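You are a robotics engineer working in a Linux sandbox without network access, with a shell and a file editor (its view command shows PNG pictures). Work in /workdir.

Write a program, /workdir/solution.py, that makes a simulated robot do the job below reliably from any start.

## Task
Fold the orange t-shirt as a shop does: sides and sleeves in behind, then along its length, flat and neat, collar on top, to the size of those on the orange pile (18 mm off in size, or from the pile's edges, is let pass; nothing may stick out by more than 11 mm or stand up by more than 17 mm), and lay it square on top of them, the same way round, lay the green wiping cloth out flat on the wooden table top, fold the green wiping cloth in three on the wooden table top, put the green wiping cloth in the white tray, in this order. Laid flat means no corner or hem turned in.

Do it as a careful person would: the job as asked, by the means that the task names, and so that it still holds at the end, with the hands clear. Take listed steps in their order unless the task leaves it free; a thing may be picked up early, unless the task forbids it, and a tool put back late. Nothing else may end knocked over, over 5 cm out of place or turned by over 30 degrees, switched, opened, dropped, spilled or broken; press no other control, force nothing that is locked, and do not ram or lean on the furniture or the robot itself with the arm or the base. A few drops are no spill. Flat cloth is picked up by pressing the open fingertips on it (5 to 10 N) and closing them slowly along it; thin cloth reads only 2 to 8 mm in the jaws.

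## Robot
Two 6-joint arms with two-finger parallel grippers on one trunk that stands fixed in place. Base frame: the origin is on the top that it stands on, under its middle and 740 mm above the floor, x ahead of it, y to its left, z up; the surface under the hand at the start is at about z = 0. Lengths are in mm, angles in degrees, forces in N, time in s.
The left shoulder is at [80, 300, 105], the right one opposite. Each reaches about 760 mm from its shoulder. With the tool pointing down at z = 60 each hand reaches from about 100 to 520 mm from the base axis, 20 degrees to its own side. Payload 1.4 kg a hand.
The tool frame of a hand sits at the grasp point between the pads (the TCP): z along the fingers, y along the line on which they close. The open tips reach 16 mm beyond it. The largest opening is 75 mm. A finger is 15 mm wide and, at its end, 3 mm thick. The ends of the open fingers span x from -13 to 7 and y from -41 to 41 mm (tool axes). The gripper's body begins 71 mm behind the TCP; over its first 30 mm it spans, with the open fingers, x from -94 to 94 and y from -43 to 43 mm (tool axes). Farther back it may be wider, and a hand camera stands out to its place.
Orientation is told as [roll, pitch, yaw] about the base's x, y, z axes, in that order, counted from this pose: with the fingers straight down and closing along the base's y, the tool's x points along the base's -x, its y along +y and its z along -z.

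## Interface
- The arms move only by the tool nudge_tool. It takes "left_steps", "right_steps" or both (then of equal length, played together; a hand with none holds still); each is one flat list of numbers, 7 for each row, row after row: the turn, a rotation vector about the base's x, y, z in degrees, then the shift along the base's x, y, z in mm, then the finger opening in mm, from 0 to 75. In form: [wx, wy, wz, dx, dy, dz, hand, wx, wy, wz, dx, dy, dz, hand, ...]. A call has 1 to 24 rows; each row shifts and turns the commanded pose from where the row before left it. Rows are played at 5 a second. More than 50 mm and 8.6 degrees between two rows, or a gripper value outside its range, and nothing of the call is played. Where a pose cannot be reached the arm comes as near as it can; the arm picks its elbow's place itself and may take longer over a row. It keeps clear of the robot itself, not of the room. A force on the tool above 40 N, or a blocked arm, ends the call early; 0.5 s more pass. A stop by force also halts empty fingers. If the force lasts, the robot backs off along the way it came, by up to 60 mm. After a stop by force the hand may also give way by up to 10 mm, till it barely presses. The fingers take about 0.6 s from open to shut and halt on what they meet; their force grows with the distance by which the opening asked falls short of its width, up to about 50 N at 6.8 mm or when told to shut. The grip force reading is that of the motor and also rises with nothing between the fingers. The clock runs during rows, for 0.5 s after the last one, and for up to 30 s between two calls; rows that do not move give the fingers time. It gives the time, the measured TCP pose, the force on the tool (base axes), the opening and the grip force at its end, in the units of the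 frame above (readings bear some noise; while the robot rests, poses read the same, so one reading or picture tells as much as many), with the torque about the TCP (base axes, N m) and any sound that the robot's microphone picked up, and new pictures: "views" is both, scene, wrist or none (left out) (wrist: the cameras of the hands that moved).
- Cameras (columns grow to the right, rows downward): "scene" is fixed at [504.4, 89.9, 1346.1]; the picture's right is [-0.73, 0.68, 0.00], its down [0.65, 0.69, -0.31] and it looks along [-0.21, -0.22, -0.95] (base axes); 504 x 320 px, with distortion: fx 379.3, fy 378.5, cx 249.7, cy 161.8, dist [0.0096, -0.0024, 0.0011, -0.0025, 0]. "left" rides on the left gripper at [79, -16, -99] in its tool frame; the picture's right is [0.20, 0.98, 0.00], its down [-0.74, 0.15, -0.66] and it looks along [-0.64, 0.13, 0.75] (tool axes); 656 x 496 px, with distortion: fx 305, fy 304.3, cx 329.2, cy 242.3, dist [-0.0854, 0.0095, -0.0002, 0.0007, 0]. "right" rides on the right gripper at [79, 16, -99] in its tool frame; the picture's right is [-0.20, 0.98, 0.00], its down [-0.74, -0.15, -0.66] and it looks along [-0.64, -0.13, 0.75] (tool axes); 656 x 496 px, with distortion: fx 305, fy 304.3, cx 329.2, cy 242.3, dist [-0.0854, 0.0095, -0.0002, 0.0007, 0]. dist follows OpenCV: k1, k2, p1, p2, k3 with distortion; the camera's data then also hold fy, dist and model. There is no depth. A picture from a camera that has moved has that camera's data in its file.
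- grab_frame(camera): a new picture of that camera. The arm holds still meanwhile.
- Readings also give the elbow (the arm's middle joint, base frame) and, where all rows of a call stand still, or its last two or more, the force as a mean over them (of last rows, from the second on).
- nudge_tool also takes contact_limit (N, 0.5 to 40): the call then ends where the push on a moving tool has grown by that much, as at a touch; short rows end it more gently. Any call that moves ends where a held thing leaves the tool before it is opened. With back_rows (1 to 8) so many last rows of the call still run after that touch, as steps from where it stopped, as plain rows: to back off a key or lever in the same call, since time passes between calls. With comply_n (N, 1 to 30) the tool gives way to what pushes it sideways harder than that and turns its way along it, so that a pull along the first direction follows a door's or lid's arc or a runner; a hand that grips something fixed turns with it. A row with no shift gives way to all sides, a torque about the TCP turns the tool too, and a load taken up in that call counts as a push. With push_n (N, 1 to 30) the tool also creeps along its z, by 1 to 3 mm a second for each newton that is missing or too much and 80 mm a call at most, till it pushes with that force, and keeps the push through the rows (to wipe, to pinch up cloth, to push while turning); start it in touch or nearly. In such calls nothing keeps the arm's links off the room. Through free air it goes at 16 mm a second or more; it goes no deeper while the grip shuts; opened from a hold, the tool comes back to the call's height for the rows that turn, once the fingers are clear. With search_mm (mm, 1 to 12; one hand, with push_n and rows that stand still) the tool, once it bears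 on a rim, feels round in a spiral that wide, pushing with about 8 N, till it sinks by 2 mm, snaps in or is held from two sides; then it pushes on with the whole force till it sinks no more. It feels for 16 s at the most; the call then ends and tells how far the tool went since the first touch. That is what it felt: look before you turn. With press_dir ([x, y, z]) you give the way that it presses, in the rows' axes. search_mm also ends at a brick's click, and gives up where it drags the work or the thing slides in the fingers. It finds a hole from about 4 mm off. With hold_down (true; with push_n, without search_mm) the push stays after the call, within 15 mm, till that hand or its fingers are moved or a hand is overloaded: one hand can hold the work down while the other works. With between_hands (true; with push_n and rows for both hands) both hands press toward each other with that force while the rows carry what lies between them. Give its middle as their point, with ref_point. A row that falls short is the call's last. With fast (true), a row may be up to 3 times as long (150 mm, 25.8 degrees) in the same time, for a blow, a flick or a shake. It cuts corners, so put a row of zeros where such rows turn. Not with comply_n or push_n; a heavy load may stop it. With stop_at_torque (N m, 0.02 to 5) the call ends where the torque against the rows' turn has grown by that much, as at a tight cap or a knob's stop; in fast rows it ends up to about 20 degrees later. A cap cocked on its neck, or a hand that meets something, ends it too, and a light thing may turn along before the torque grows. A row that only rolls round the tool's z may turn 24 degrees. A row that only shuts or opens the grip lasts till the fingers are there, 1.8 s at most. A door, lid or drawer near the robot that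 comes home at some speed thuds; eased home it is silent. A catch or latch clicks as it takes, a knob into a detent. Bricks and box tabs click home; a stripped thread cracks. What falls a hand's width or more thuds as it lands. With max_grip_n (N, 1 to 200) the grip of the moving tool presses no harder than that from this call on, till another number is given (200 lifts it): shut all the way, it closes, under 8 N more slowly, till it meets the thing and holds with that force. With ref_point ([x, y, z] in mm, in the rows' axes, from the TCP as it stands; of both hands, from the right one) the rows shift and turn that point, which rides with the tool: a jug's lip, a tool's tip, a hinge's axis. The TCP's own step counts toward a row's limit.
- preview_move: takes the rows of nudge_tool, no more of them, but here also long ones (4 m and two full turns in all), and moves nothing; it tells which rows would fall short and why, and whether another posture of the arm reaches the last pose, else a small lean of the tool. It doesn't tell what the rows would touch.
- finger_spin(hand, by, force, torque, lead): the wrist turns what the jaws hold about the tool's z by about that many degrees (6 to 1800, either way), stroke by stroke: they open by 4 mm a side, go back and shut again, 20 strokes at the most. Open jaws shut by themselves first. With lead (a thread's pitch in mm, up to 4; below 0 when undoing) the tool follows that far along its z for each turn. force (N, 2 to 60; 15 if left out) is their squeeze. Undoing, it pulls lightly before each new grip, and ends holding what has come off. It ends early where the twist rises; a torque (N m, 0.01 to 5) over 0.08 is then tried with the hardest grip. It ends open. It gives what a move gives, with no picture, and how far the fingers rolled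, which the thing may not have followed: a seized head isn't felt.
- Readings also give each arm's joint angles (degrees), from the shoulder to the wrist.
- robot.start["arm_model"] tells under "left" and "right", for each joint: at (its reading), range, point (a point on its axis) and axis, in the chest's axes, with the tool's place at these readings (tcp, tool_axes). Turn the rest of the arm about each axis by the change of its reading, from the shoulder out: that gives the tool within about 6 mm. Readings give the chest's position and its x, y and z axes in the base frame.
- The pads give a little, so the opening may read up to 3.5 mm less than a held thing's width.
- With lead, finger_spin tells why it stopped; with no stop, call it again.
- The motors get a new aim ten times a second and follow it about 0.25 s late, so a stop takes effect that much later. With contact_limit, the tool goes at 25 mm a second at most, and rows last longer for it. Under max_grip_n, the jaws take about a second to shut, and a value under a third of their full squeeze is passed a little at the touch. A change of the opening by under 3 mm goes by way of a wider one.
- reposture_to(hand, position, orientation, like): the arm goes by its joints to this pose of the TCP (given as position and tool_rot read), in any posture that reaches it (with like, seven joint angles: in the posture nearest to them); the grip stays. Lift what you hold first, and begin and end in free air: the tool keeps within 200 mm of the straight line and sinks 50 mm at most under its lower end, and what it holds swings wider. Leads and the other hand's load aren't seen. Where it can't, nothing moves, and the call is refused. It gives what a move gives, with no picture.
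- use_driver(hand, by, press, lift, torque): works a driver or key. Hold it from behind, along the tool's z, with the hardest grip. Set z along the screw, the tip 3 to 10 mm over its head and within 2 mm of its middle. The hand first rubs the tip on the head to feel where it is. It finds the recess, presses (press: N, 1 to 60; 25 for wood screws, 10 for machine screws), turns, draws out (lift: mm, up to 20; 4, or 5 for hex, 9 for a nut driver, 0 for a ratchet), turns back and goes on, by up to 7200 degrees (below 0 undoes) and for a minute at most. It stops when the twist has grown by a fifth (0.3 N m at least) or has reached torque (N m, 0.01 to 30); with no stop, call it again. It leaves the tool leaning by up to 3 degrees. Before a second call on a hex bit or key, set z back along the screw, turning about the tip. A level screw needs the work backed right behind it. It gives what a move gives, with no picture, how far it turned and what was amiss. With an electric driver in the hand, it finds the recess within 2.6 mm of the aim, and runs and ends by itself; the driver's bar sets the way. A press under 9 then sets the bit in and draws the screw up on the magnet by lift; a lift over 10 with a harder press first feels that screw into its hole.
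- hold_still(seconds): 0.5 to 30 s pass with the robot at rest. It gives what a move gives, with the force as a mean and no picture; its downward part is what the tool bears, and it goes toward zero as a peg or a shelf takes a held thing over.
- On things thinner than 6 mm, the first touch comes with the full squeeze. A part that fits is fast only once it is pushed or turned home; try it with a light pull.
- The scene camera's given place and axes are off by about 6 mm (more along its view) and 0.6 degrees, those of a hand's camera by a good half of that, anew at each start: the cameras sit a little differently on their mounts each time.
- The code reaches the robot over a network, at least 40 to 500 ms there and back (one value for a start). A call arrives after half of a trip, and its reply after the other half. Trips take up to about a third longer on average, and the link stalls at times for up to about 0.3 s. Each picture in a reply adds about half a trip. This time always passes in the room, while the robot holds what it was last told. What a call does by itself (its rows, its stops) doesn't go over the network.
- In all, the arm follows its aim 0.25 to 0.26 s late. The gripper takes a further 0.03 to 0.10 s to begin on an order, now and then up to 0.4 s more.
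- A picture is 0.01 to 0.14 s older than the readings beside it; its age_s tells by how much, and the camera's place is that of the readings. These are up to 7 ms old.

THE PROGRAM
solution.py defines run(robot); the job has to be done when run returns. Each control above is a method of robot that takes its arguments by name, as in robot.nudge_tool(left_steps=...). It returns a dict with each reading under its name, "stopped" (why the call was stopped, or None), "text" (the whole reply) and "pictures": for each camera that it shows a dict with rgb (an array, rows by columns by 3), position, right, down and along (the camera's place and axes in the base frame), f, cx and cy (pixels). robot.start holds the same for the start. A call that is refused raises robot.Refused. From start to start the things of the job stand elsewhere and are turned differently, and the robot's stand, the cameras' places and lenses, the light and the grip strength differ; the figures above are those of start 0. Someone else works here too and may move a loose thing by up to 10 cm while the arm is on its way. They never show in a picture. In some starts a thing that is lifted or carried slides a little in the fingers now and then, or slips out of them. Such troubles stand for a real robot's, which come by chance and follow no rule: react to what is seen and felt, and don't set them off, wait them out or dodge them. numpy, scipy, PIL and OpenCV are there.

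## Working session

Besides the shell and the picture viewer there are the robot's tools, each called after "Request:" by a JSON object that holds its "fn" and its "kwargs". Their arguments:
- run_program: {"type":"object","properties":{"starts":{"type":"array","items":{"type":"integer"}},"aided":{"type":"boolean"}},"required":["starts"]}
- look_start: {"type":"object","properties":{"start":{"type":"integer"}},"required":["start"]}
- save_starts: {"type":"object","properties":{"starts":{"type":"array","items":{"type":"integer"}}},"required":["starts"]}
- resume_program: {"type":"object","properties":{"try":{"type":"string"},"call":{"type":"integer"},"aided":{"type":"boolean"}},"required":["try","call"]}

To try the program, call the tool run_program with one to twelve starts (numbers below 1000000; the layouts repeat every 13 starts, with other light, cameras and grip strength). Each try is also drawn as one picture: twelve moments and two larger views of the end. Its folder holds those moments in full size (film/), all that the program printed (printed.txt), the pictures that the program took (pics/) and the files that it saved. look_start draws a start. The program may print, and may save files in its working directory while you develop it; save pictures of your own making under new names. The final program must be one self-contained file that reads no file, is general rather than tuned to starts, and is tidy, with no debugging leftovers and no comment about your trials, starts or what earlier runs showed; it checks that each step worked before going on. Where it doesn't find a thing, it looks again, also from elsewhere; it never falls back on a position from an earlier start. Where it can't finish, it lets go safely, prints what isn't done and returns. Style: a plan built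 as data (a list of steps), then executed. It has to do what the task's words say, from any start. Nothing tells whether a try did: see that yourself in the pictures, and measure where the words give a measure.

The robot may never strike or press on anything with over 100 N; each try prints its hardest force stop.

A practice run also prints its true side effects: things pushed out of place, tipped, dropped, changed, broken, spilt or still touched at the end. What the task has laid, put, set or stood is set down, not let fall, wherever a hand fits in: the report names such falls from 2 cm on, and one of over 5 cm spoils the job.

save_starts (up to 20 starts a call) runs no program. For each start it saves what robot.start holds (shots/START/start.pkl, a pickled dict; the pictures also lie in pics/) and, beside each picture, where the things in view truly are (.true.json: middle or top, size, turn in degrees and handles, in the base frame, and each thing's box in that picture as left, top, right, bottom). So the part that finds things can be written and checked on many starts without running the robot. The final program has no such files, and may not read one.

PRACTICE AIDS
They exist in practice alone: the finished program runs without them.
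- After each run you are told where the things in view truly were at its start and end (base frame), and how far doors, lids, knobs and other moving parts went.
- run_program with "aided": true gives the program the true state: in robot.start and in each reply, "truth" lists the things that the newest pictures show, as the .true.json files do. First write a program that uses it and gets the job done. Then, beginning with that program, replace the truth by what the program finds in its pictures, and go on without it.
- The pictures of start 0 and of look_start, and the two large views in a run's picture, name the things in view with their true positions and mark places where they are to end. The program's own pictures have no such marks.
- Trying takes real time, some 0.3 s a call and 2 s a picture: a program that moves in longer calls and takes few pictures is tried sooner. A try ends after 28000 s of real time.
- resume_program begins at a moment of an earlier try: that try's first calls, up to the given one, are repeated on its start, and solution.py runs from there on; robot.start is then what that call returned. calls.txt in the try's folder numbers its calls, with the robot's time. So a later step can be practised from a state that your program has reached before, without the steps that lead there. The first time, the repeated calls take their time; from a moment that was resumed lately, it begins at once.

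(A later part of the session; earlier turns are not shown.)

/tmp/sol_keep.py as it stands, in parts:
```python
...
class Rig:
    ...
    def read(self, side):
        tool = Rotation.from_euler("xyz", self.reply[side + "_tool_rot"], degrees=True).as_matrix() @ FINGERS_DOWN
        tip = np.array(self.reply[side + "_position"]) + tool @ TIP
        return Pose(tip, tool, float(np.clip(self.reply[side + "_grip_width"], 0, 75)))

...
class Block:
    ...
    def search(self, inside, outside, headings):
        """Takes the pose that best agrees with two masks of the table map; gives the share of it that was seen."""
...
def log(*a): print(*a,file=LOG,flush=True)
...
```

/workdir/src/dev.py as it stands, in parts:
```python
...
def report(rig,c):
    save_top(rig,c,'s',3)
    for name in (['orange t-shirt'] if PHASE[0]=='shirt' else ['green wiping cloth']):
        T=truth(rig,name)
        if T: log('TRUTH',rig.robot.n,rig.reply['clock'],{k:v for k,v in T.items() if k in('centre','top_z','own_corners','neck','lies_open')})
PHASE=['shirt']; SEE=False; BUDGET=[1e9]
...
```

View /workdir/v/a.png

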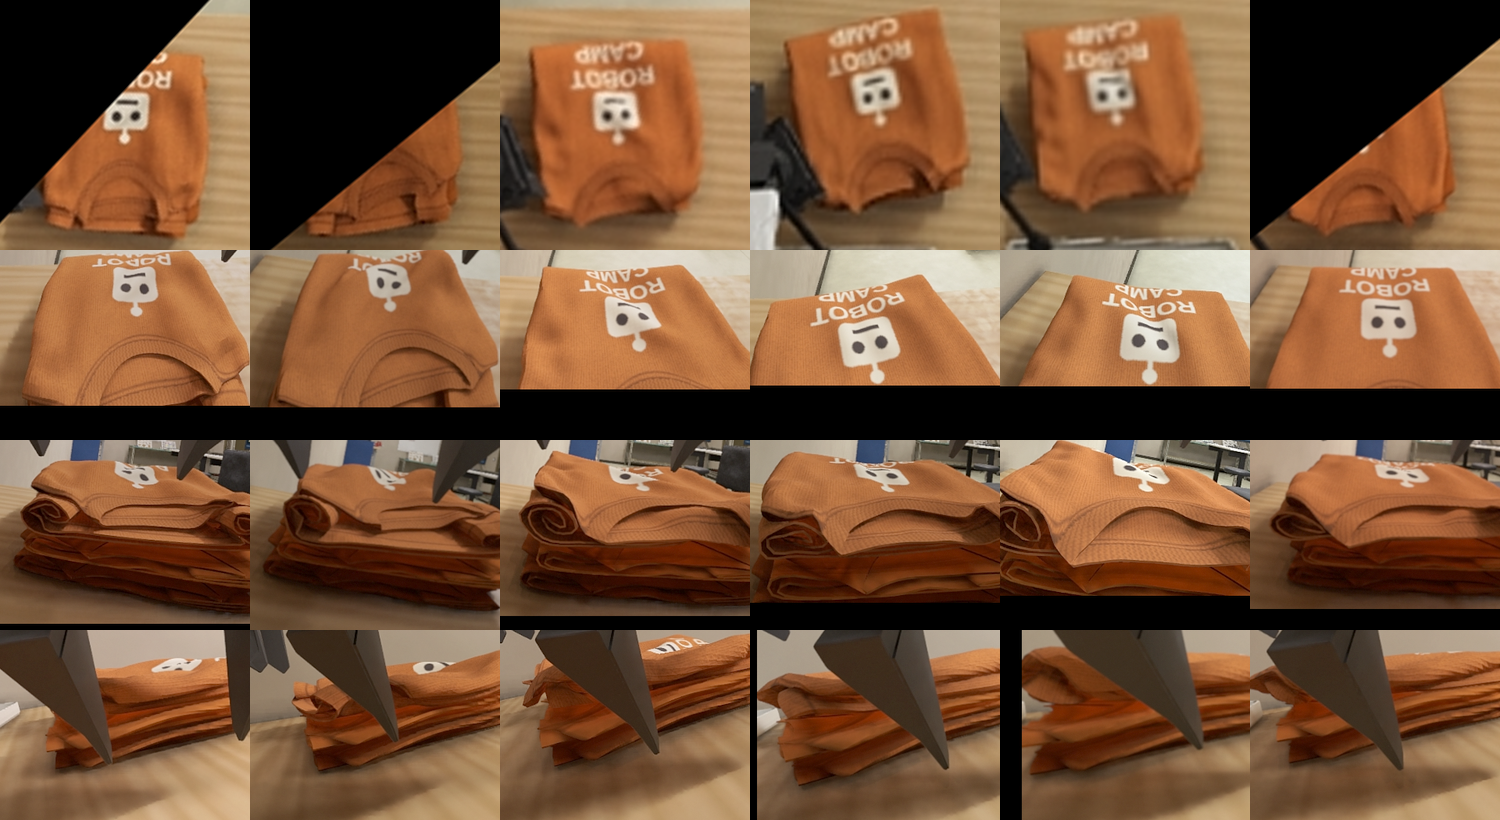

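```bash
cd /workdir && cat > /tmp/gl.py <<'EOF'
import sys,re
run=sys.argv[1]
for s in sys.argv[2:]:
    L=open(f'/workdir/runs/{run}_start{s}/log.txt').read().split('ROUND',1)
    if len(L)<2: continue
    out=[];lo='';tr=0
    for l in L[1].splitlines():
        if l.startswith('TRUTH'): m=re.search(r"lies_open': ([\d.]+)",l); lo=m.group(1)[1:] if m and m.group(1)[0]=='0' else '1'
        elif l.startswith('STEP'): out.append(f"[{lo}] "+{'lay':'L','fold':'FOLD','bring':'TOW','put':'TRAY'}[l.split()[1]]+l.split('call ')[1].split()[0])
        elif l.startswith('tail'): out.append('t'+l.split()[-1])
        elif l.startswith('way'): out.append(('+' if l.split()[1]=='1' else '-')+('f' if l.endswith('True') else ''))
        elif l.startswith('taut'): tr=l.split()[2]
        elif ' free ' in l and tr: out.append('w'+tr); tr=0
        elif l.startswith('MISS'): out.append('m'+''.join(x[0] for x in re.findall('left|right',l)))
        elif l.startswith('SETBACK'): out.append('!'+('arms' if 'other arm' in l else 'slip' if 'slipped' in l or 'left the tool' in l else 'force' if 'force' in l else l[8:24]))
        elif l.startswith('LEFT'): out.append('|END'+('ok' if '[]' in l else '')+'|')
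    print(s,' '.join(out)); print()
EOF
python3 /tmp/gl.py 022 0 2 4 5 10 12 3 6 9 1 11
```

```text
0 [.28] L128 t405 + !left hand out of [.43] L153 + w153 [.66] L169 mr +f w288 [.96] L199 mr +f w291 [.99] L222 mr +f w298 [.86] L246 + w296 [.9] L262 + w285 [.88] L277 +f w272 [.97] L291 +f w305 [.97] L307 t410 + w377 [.62] L332 +f w309 [.69] L348 + w273 [.68] L363 + w254 [.64] L378 t383 t384 + w364 [.67] L418 +f w301 [.52] L433 +

2 [.27] L131 t417 + w367 [.62] L158 !the cloth is not [.62] L163 !force [.62] L169 t377 t392 ml ml + w356 [.57] L222 !the cloth is not [.57] L227 !the cloth is not [.57] L232 t339 t305 t342 + w349 [.37] L286 +f w273 [.83] L306 ml ml + !slip w235 [.65] L339 t385 + w338 [.46] L365 +f w303 [.59] L381 ml + w253 [.48] L404

4 [.27] L134 t419 + w384 [.6] L157 +f !arms [.38] L173 + !arms w268 [.43] L191 t383 t293 t289 t356 !the left hand ca [.68] L250 !arms [.68] L256 !arms [.68] L262 t320 t323 t317 t360 + w372 [.55] L333 +f w206 [.42] L352 t416 + w383 [.61] L375 + w359 [.61] L392 ml +f !slip w187

5 [.27] L126 t283 t366 + w371 [.58] L164 +f !arms [.31] L179 t380 t395 + w382 [.49] L215 t355 t321 t417 + w397 [.58] L262 +f !arms [.36] L276 + !arms [.37] L290 t364 t356 t346 + w348 [.54] L340 +f !arms [.41] L354 + w373 [.56] L373 +f w190 [.6] L389 +f w178 [.81] L407 +f w203 [.99] L423 +f

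10 [.3] L137 t315 t400 + w373 [.56] L172 +f !slip w212 [.17] L190 t285 t363 + w362 [.36] L228 t370 t334 t301 t398 + w375 [.61] L287 +f !arms w258 [.31] L306 t423 ml + w384 [.44] L336 ml +f !arms [.34] L357 t235 t315 t373 t419 + w385 [.58] L416

12 [.23] L149 t283 t407 + w378 [.68] L185 +f w215 [.77] L201 t223 t365 + w371 [.56] L246 +f w216 [.78] L263 t417 + w378 [.58] L286 +f w189 [.52] L303

3 [.23] L10 t342 mr t425 + w387 [.58] L52 +f w303 [.4] L67 + w362 [.49] L87 + w324 [.87] L104 + w341 [.87] L120 + w334 [.85] L136 + w335 [.86] L152 +f w314 [.75] L166 +f w320 [.86] L182 + w343 [.84] L198 + w330 [.86] L214 + w322 [.87] L230 + w332 [.87] L246 + w325 [.87] L262 + w331 [.86] L278 + w329 [.87] L294 + w335 [.88] L310 + w340 [.87] L326 + w325 [.87] L342 + w335 |END| [.87] L358 + w330 [.86] L374 + w325 [.84] L390 + w326 [.83] L406 + w329 [.84] L423 + w333 [.84] L440 + w323 [.85] L457 + w327 [.85] L473 + w326 [.85] L489 + w327 [.84] L505 +f w331 [.8] L521 +f w326 [.76] L536 + w335 [.73] L552 + w323 [.71] L568 + w332 [.7] L584 + w337 [.68] L600 + w320 [.68] L616 + w318 [.69] L632 + w323 [.69] L648 + w328

6 [.3] L10 t353 t421 + w389 [.57] L45 +f w240 [.63] L64 t301 t420 ml + w375 [.6] L106 +f w218 [.39] L123 t430 + w382 [.54] L147 + w323 [.57] L164 +f w198 [.95] L181 -f w199 [.97] L196 +f w196 [.91] L210 t240 t348 t354 ml + w331 [.45] L275 + w370 [.63] L292 +f w224 [.97] L310 -f w196 [.97] FOLD324 [.37] TOW347 [.37] TRAY351 ml ml ml [.37] L414 !arms [.37] L419 t281 t419 ml + w373 [.53] L463 ml +f w191 [.65] L489 +f !left hand out of w207 [.75] L509 -f w203 [.98] FOLD524 [.35] TOW547 [.35] TRAY555 !the place for th [.35] TRAY565 !the place for th [.35] TRAY575 ml

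9 [.27] L10 t419 + w371 [.52] L33 +f w324 [.57] L55 t355 t380 t322 t387 + w372 [.46] L117 t349 t372 + w361 [.46] L156 + w327 [.47] L173 + w321 [.44] L189 + w323 [.39] L204 t384 t344 t303 t355 + w375 [.59] L272 +f w235 [.81] L293 -f w196 [.99] L308 +f w192 [.99] L324 -f !slip [.29] L338 t264 t372 + w362 [.63] L386 t391 + w375 [.56] L412 + w329 [.58] L429 + w343 [.57] L445 mr +f w178 [.76] L470 +f w206 [.83] L490 -f w197 [.98] FOLD505 mr [.38] TOW546 [.38] TRAY550 !the place for th [.38] TRAY560 !the place for th [.38] TRAY570 !the place for th [.38] TRAY580 !the place for th [.38] TRAY590 !the place for th |END| [.38] L608 +f w198 [.59] L623 +f w195 [.81] L638 -f w187

1 [.29] L10 t388 + w376 [.6] L35 +f w215 [.88] L51 -f w192 [.97] L66 +f w184 [.98] L85 -f w195 [.94] L100 +f w197 [.89] L116 -f w200 [.95] FOLD131 [.35] TOW156 [.35] TRAY160 !the place for th [.35] TRAY170 !the place for th [.35] TRAY180 !the place for th [.35] TRAY190 !the place for th [.35] TRAY200 !the place for th |END| [.35] L218 +f w209 [.4] L234 t414 + w376 [.45] L259 ml +f !right hand out o w287 [.37] L288 t381 t411 + w378 [.59] L324 +f w191 [.45] L341 t255 t391 + w376 [.57] L378 +f w226 [.62] L398 !arms [.62] L404 +f !arms [.52] L419 t309 t378 + w370 [.61] L456 ml +f w142 [.41] L478 t237 t361 t258 t368 !the left hand ca [.63] L544 t339 t415 + w372 [.6] L579 +f w218 [.54] L596 t268 t423 +

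11 [.3] L10 t307 t288 t339 + w358 [.51] L61 +f w171 [.45] L78 t377 t376 + w384 [.55] L115 ml +f w306 [.94] L138 ml +f w319 [.97] L162 +f w340 [.98] L177 +f w326 [.99] L192 +f w347 [.99] L208 + w333 [.98] L223 + w334 [.97] L238 + w348 [.97] L253 + w329 [.97] L269 + w330 [.97] L285 + w345 [.97] L301 + w325 [.96] L317 + w343 [.97] L333 + w330 [.97] L349 + w330 [.96] L365 + w345 [.93] L382 + w331 |END| [.91] L398 + w357 [.89] L415 ml + w326 [.85] L438 + w377 [.84] L455 + w344 [.88] L475 + w336 [.87] L491 + w335 [.83] L507 + w335 [.84] L523 + w348 [.83] L539 + w335 [.83] L555 + w333 [.82] L571 + w330 [.83] L586 + w336 [.84] L602 + w336 [.83] L618 + w334
```

```bash
cd /workdir && cat tools/phase.py | head -30; for p in "11 162" "11 208" "3 104" "0 199"; do set -- $p; grep -A7 "call $2 " runs/022_start$1/log.txt | grep -E "^green|^pair" | cut -c1-250; done
```

```text
import sys,glob,re,os
from PIL import Image, ImageDraw
# phase.py RUN shirt|green W COLS box starts...
run,ph,w,cols=sys.argv[1],sys.argv[2],int(sys.argv[3]),int(sys.argv[4]); x0,x1,y0,y1=map(float,sys.argv[5].split(','))
box=[int(v/1.5) for v in (450-y1,760-x1,450-y0,760-x0)]; h=int(w*(box[3]-box[1])/(box[2]-box[0])); cells=[]
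skip=int(os.environ.get('SKIP',0)); mx=int(os.environ.get('MAX',99))
for s in sys.argv[6:]:
    d=f'/workdir/runs/{run}_start{s}'; t=open(d+'/log.txt').read()
    m=re.search(r'STEP lay the green cloth out flat call (\d+)',t); g=int(m.group(1)) if m else 9999
    m=re.search(r'STEP '+os.environ.get('FROM','')+r'.*? call (\d+)',t); f0=int(m.group(1)) if m else 0
    fs=[f for f in sorted(glob.glob(d+'/top_*.png')) if (int(f.split('top_')[1][:3])>=g)==(ph=='green') and int(f.split('top_')[1][:3])>=f0][skip:skip+mx]
    cells+=fs+[None]*(-len(fs)%cols)
W=Image.new('RGB',(w*cols,h*(len(cells)//cols)))
for k,f in enumerate(cells):
    if f:
        im=Image.open(f).crop(box).resize((w,h),Image.LANCZOS)
        ImageDraw.Draw(im).text((3,3),f.split('/')[-2][9:]+' '+f.split('/')[-1][4:-4],fill=(0,0,255)); W.paste(im,(w*(k%cols),h*(k//cols)))
W.save('/workdir/v/a.png'); print(W.size)
green [ 398.5 -290.5] 0.99 [([464.0, -93.0], 137, 0.0), ([240.0, -139.0], 108, 0.94), ([334.0, -497.0], 112, 0.66), ([561.0, -436.0], 95, 0.99)]
pair [([561.0, -436.0], 0.99), ([334.0, -497.0], 0.66)] 1.71 neat False leads True False
pair [([240.0, -139.0], 0.94), ([334.0, -497.0], 0.66)] 1.22 neat False leads False True
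green [ 413.7 -318.5] 1.01 [([476.0, -101.0], 103, 1.0), ([251.0, -212.0], 140, 0.0), ([354.0, -533.0], 105, 1.0), ([579.0, -448.0], 138, 0.0)]
pair [([476.0, -101.0], 1.0), ([579.0, -448.0], 0.0)] 0.31 neat False leads True True
green [ 433.8 -280.4] 0.85 [([512.0, -89.0], 119, 0.18), ([315.0, -122.0], 139, 0.0), ([362.0, -475.0], 112, 0.66), ([559.0, -444.0], 112, 0.73)]
pair [([559.0, -444.0], 0.73), ([362.0, -475.0], 0.66)] 1.28 neat False leads True False
pair [([512.0, -89.0], 0.18), ([559.0, -444.0], 0.73)] 0.72 neat False leads True True
green [ 409.4 -233.3] 0.99 [([520.0, -42.0], 102, 1.0), ([274.0, -59.0], 99, 1.0), ([314.0, -432.0], 109, 0.92), ([545.0, -400.0], 108, 0.98)]
pair [([520.0, -42.0], 1.0), ([274.0, -59.0], 1.0)] 3.15 neat True leads False False
pair [([274.0, -59.0], 1.0), ([314.0, -432.0], 0.92)] 1.81 neat False leads False True
```

```bash
cd /workdir && MAX=14 python3 tools/phase.py 022 green 215 7 100,740,-640,60 11 1 9 5
```

```text
(1505, 1576)
```

View /workdir/v/a.png

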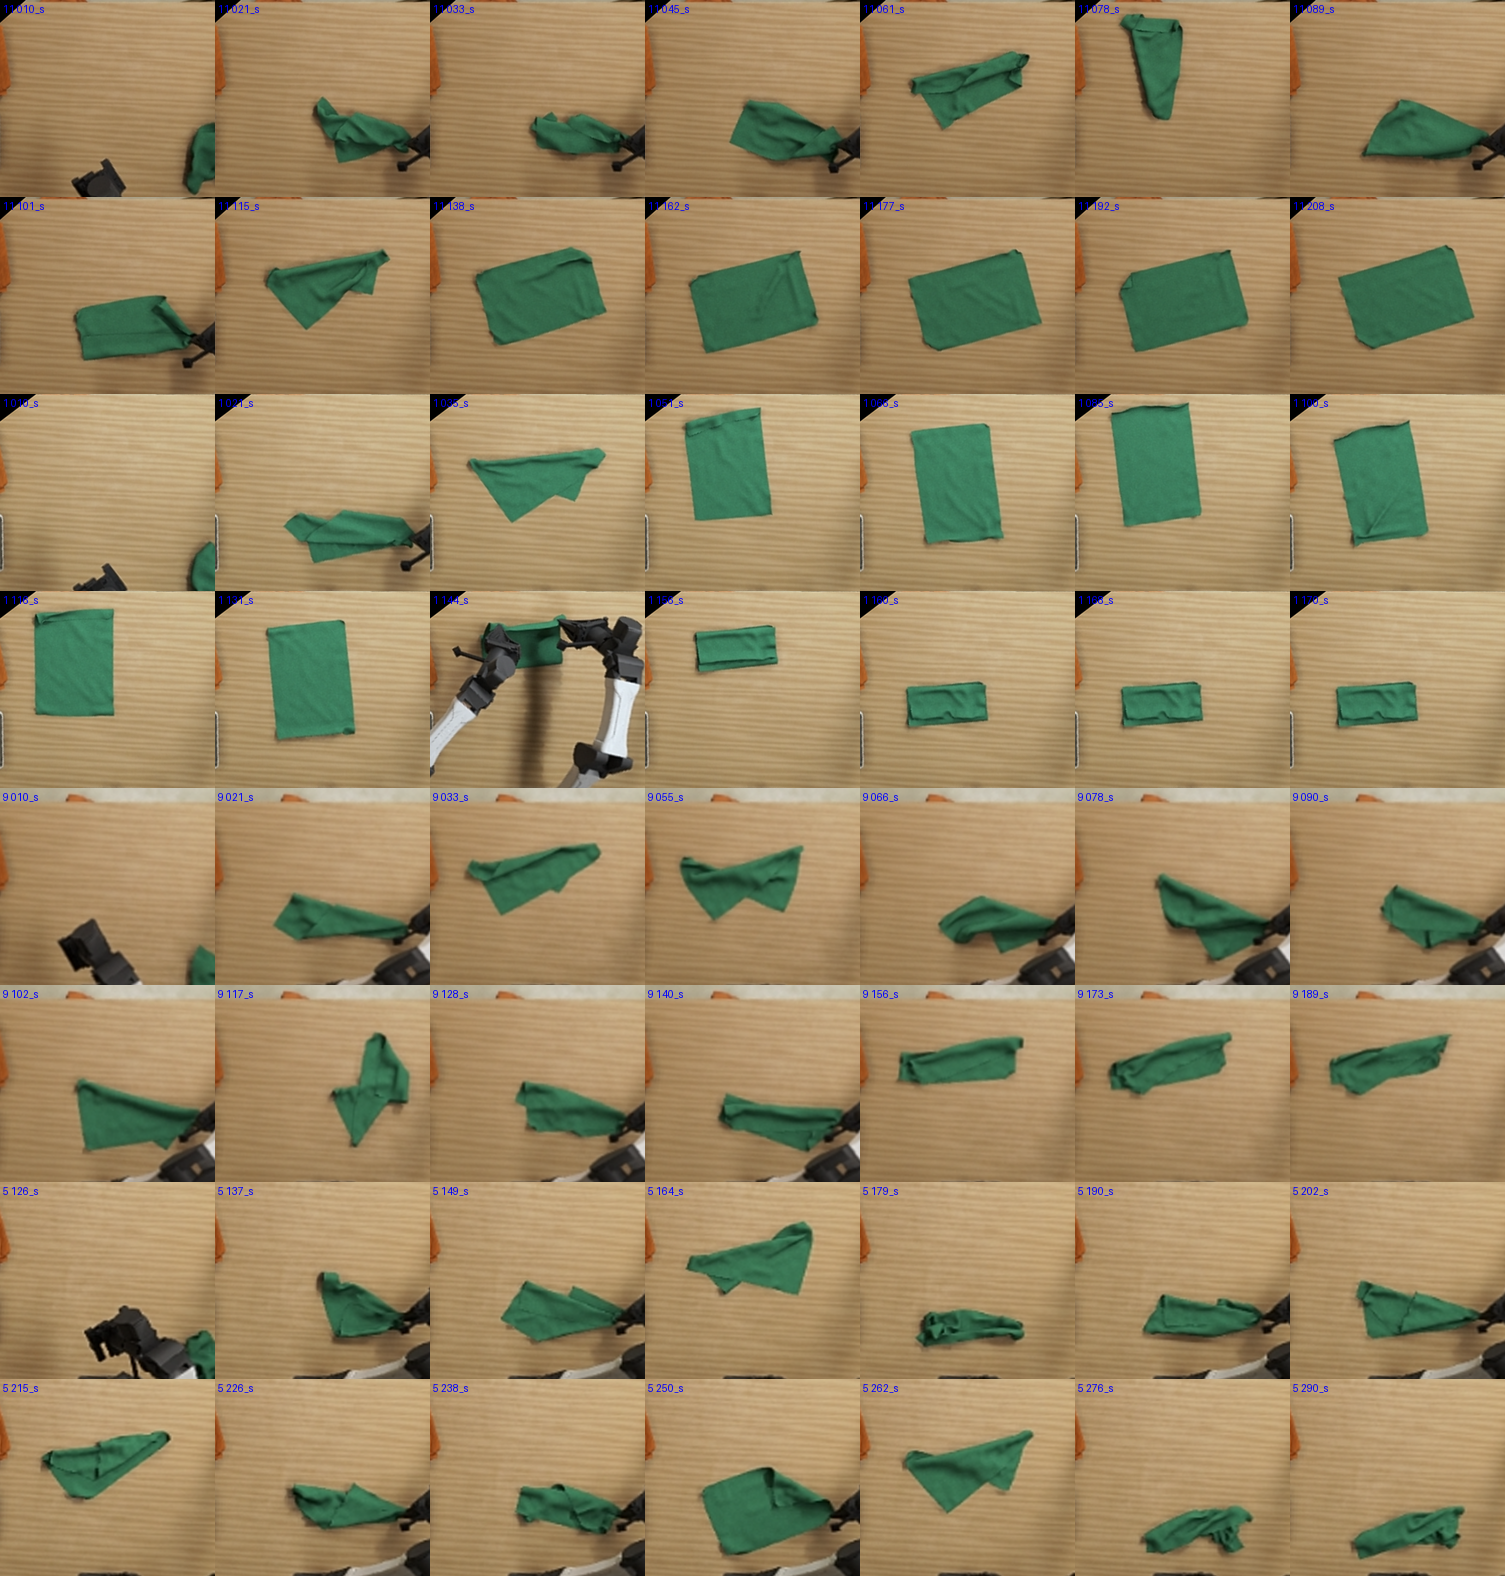

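```bash
cd /workdir && cat > tools/lays.py <<'EOF'
import sys,re,ast,os,numpy as np
from PIL import Image, ImageDraw
# lays.py RUN LO HI SKIP MAX starts... : before/after of each two-corner lay whose area before is in LO..HI
run,lo,hi,skip,mx=sys.argv[1],float(sys.argv[2]),float(sys.argv[3]),int(sys.argv[4]),int(sys.argv[5]); cells=[]
x0,x1,y0,y1=150,720,-590,30; w=int(os.environ.get('W',185)); k=w/(y1-y0); h=int(k*(x1-x0)); P=lambda p:((y1-p[1])*k,(x1-p[0])*k)
for s in sys.argv[6:]:
    d=f'/workdir/runs/{run}_start{s}'; L=open(d+'/log.txt').read().split('ROUND',1)
    if len(L)<2: continue
    cur=None;last=None
    for l in L[1].splitlines():
        if l.startswith('TRUTH'):
            last=(int(l.split()[1]),ast.literal_eval(l[l.index('{'):]))
            if cur and cur.get('way'): cur['after']=last; cells.append(cur); cur=None
        elif l.startswith('green'): cur=dict(d=d,s=s,before=last,area=float(l.split(']')[1].split()[0]),c=np.array(l[7:l.index(']')].split(),float),jaws={})
        elif cur and l.startswith('pair') and l.endswith('True'): cur['pair']=ast.literal_eval(l[5:l.index(')]')+2]); cur['worth']=l[l.index(')]')+3:].split()[0]
        elif cur and l.startswith('tail'): cur=None
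        elif cur and l.startswith('way'): cur['way']=l[4:].replace(' flips True','f').replace(' flips False','')
        elif cur and l.startswith('SETBACK'): cur['way']=cur.get('way','')+'!'
cells=[c for c in cells if 'pair' in c and lo<=c['area']<hi and ('!' not in c['way'] or os.environ.get('ALL'))]; print(len(cells)); cells=cells[skip:skip+mx]; cols=int(os.environ.get('C',4))
W=Image.new('RGB',((2*w+6)*cols,(h+3)*((len(cells)+cols-1)//cols)))
for n,c in enumerate(cells):
    for j,key in enumerate(('before','after')):
        im=Image.open(f"{c['d']}/top_{c[key][0]:03d}_s.png").crop([int(v/1.5) for v in (450-y1,760-x1,450-y0,760-x0)]).resize((w,h),Image.LANCZOS).point(lambda v:int(255*(v/255)**.8)); D=ImageDraw.Draw(im)
        off=np.clip(c['c']-np.array(c['before'][1]['centre'][:2]),-30,30)
        for i,p in enumerate(c[key][1]['own_corners']): q=P(np.array(p[:2])+off); D.text((q[0]-2,q[1]-5),str(i),fill=(255,255,255))
        if not j:
            for (p,_),col in zip(c['pair'],((255,0,0),(0,0,255))): q=P(p); D.ellipse([q[0]-7,q[1]-7,q[0]+7,q[1]+7],outline=col)
        D.text((2,2),f"{c['s']}/{c[key][0]} "+(f"{c['way']} {c['worth']}" if not j else str(c[key][1]['lies_open'])),fill=(0,0,160)); W.paste(im,((2*w+6)*(n%cols)+w*j,(h+3)*(n//cols)))
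W.save('/workdir/v/a.png'); print(W.size)
EOF
python3 tools/lays.py 022 0.3 0.72 0 36 0 2 4 5 10 12 6 9 1 11
```

```text
42
(1504, 1557)
```

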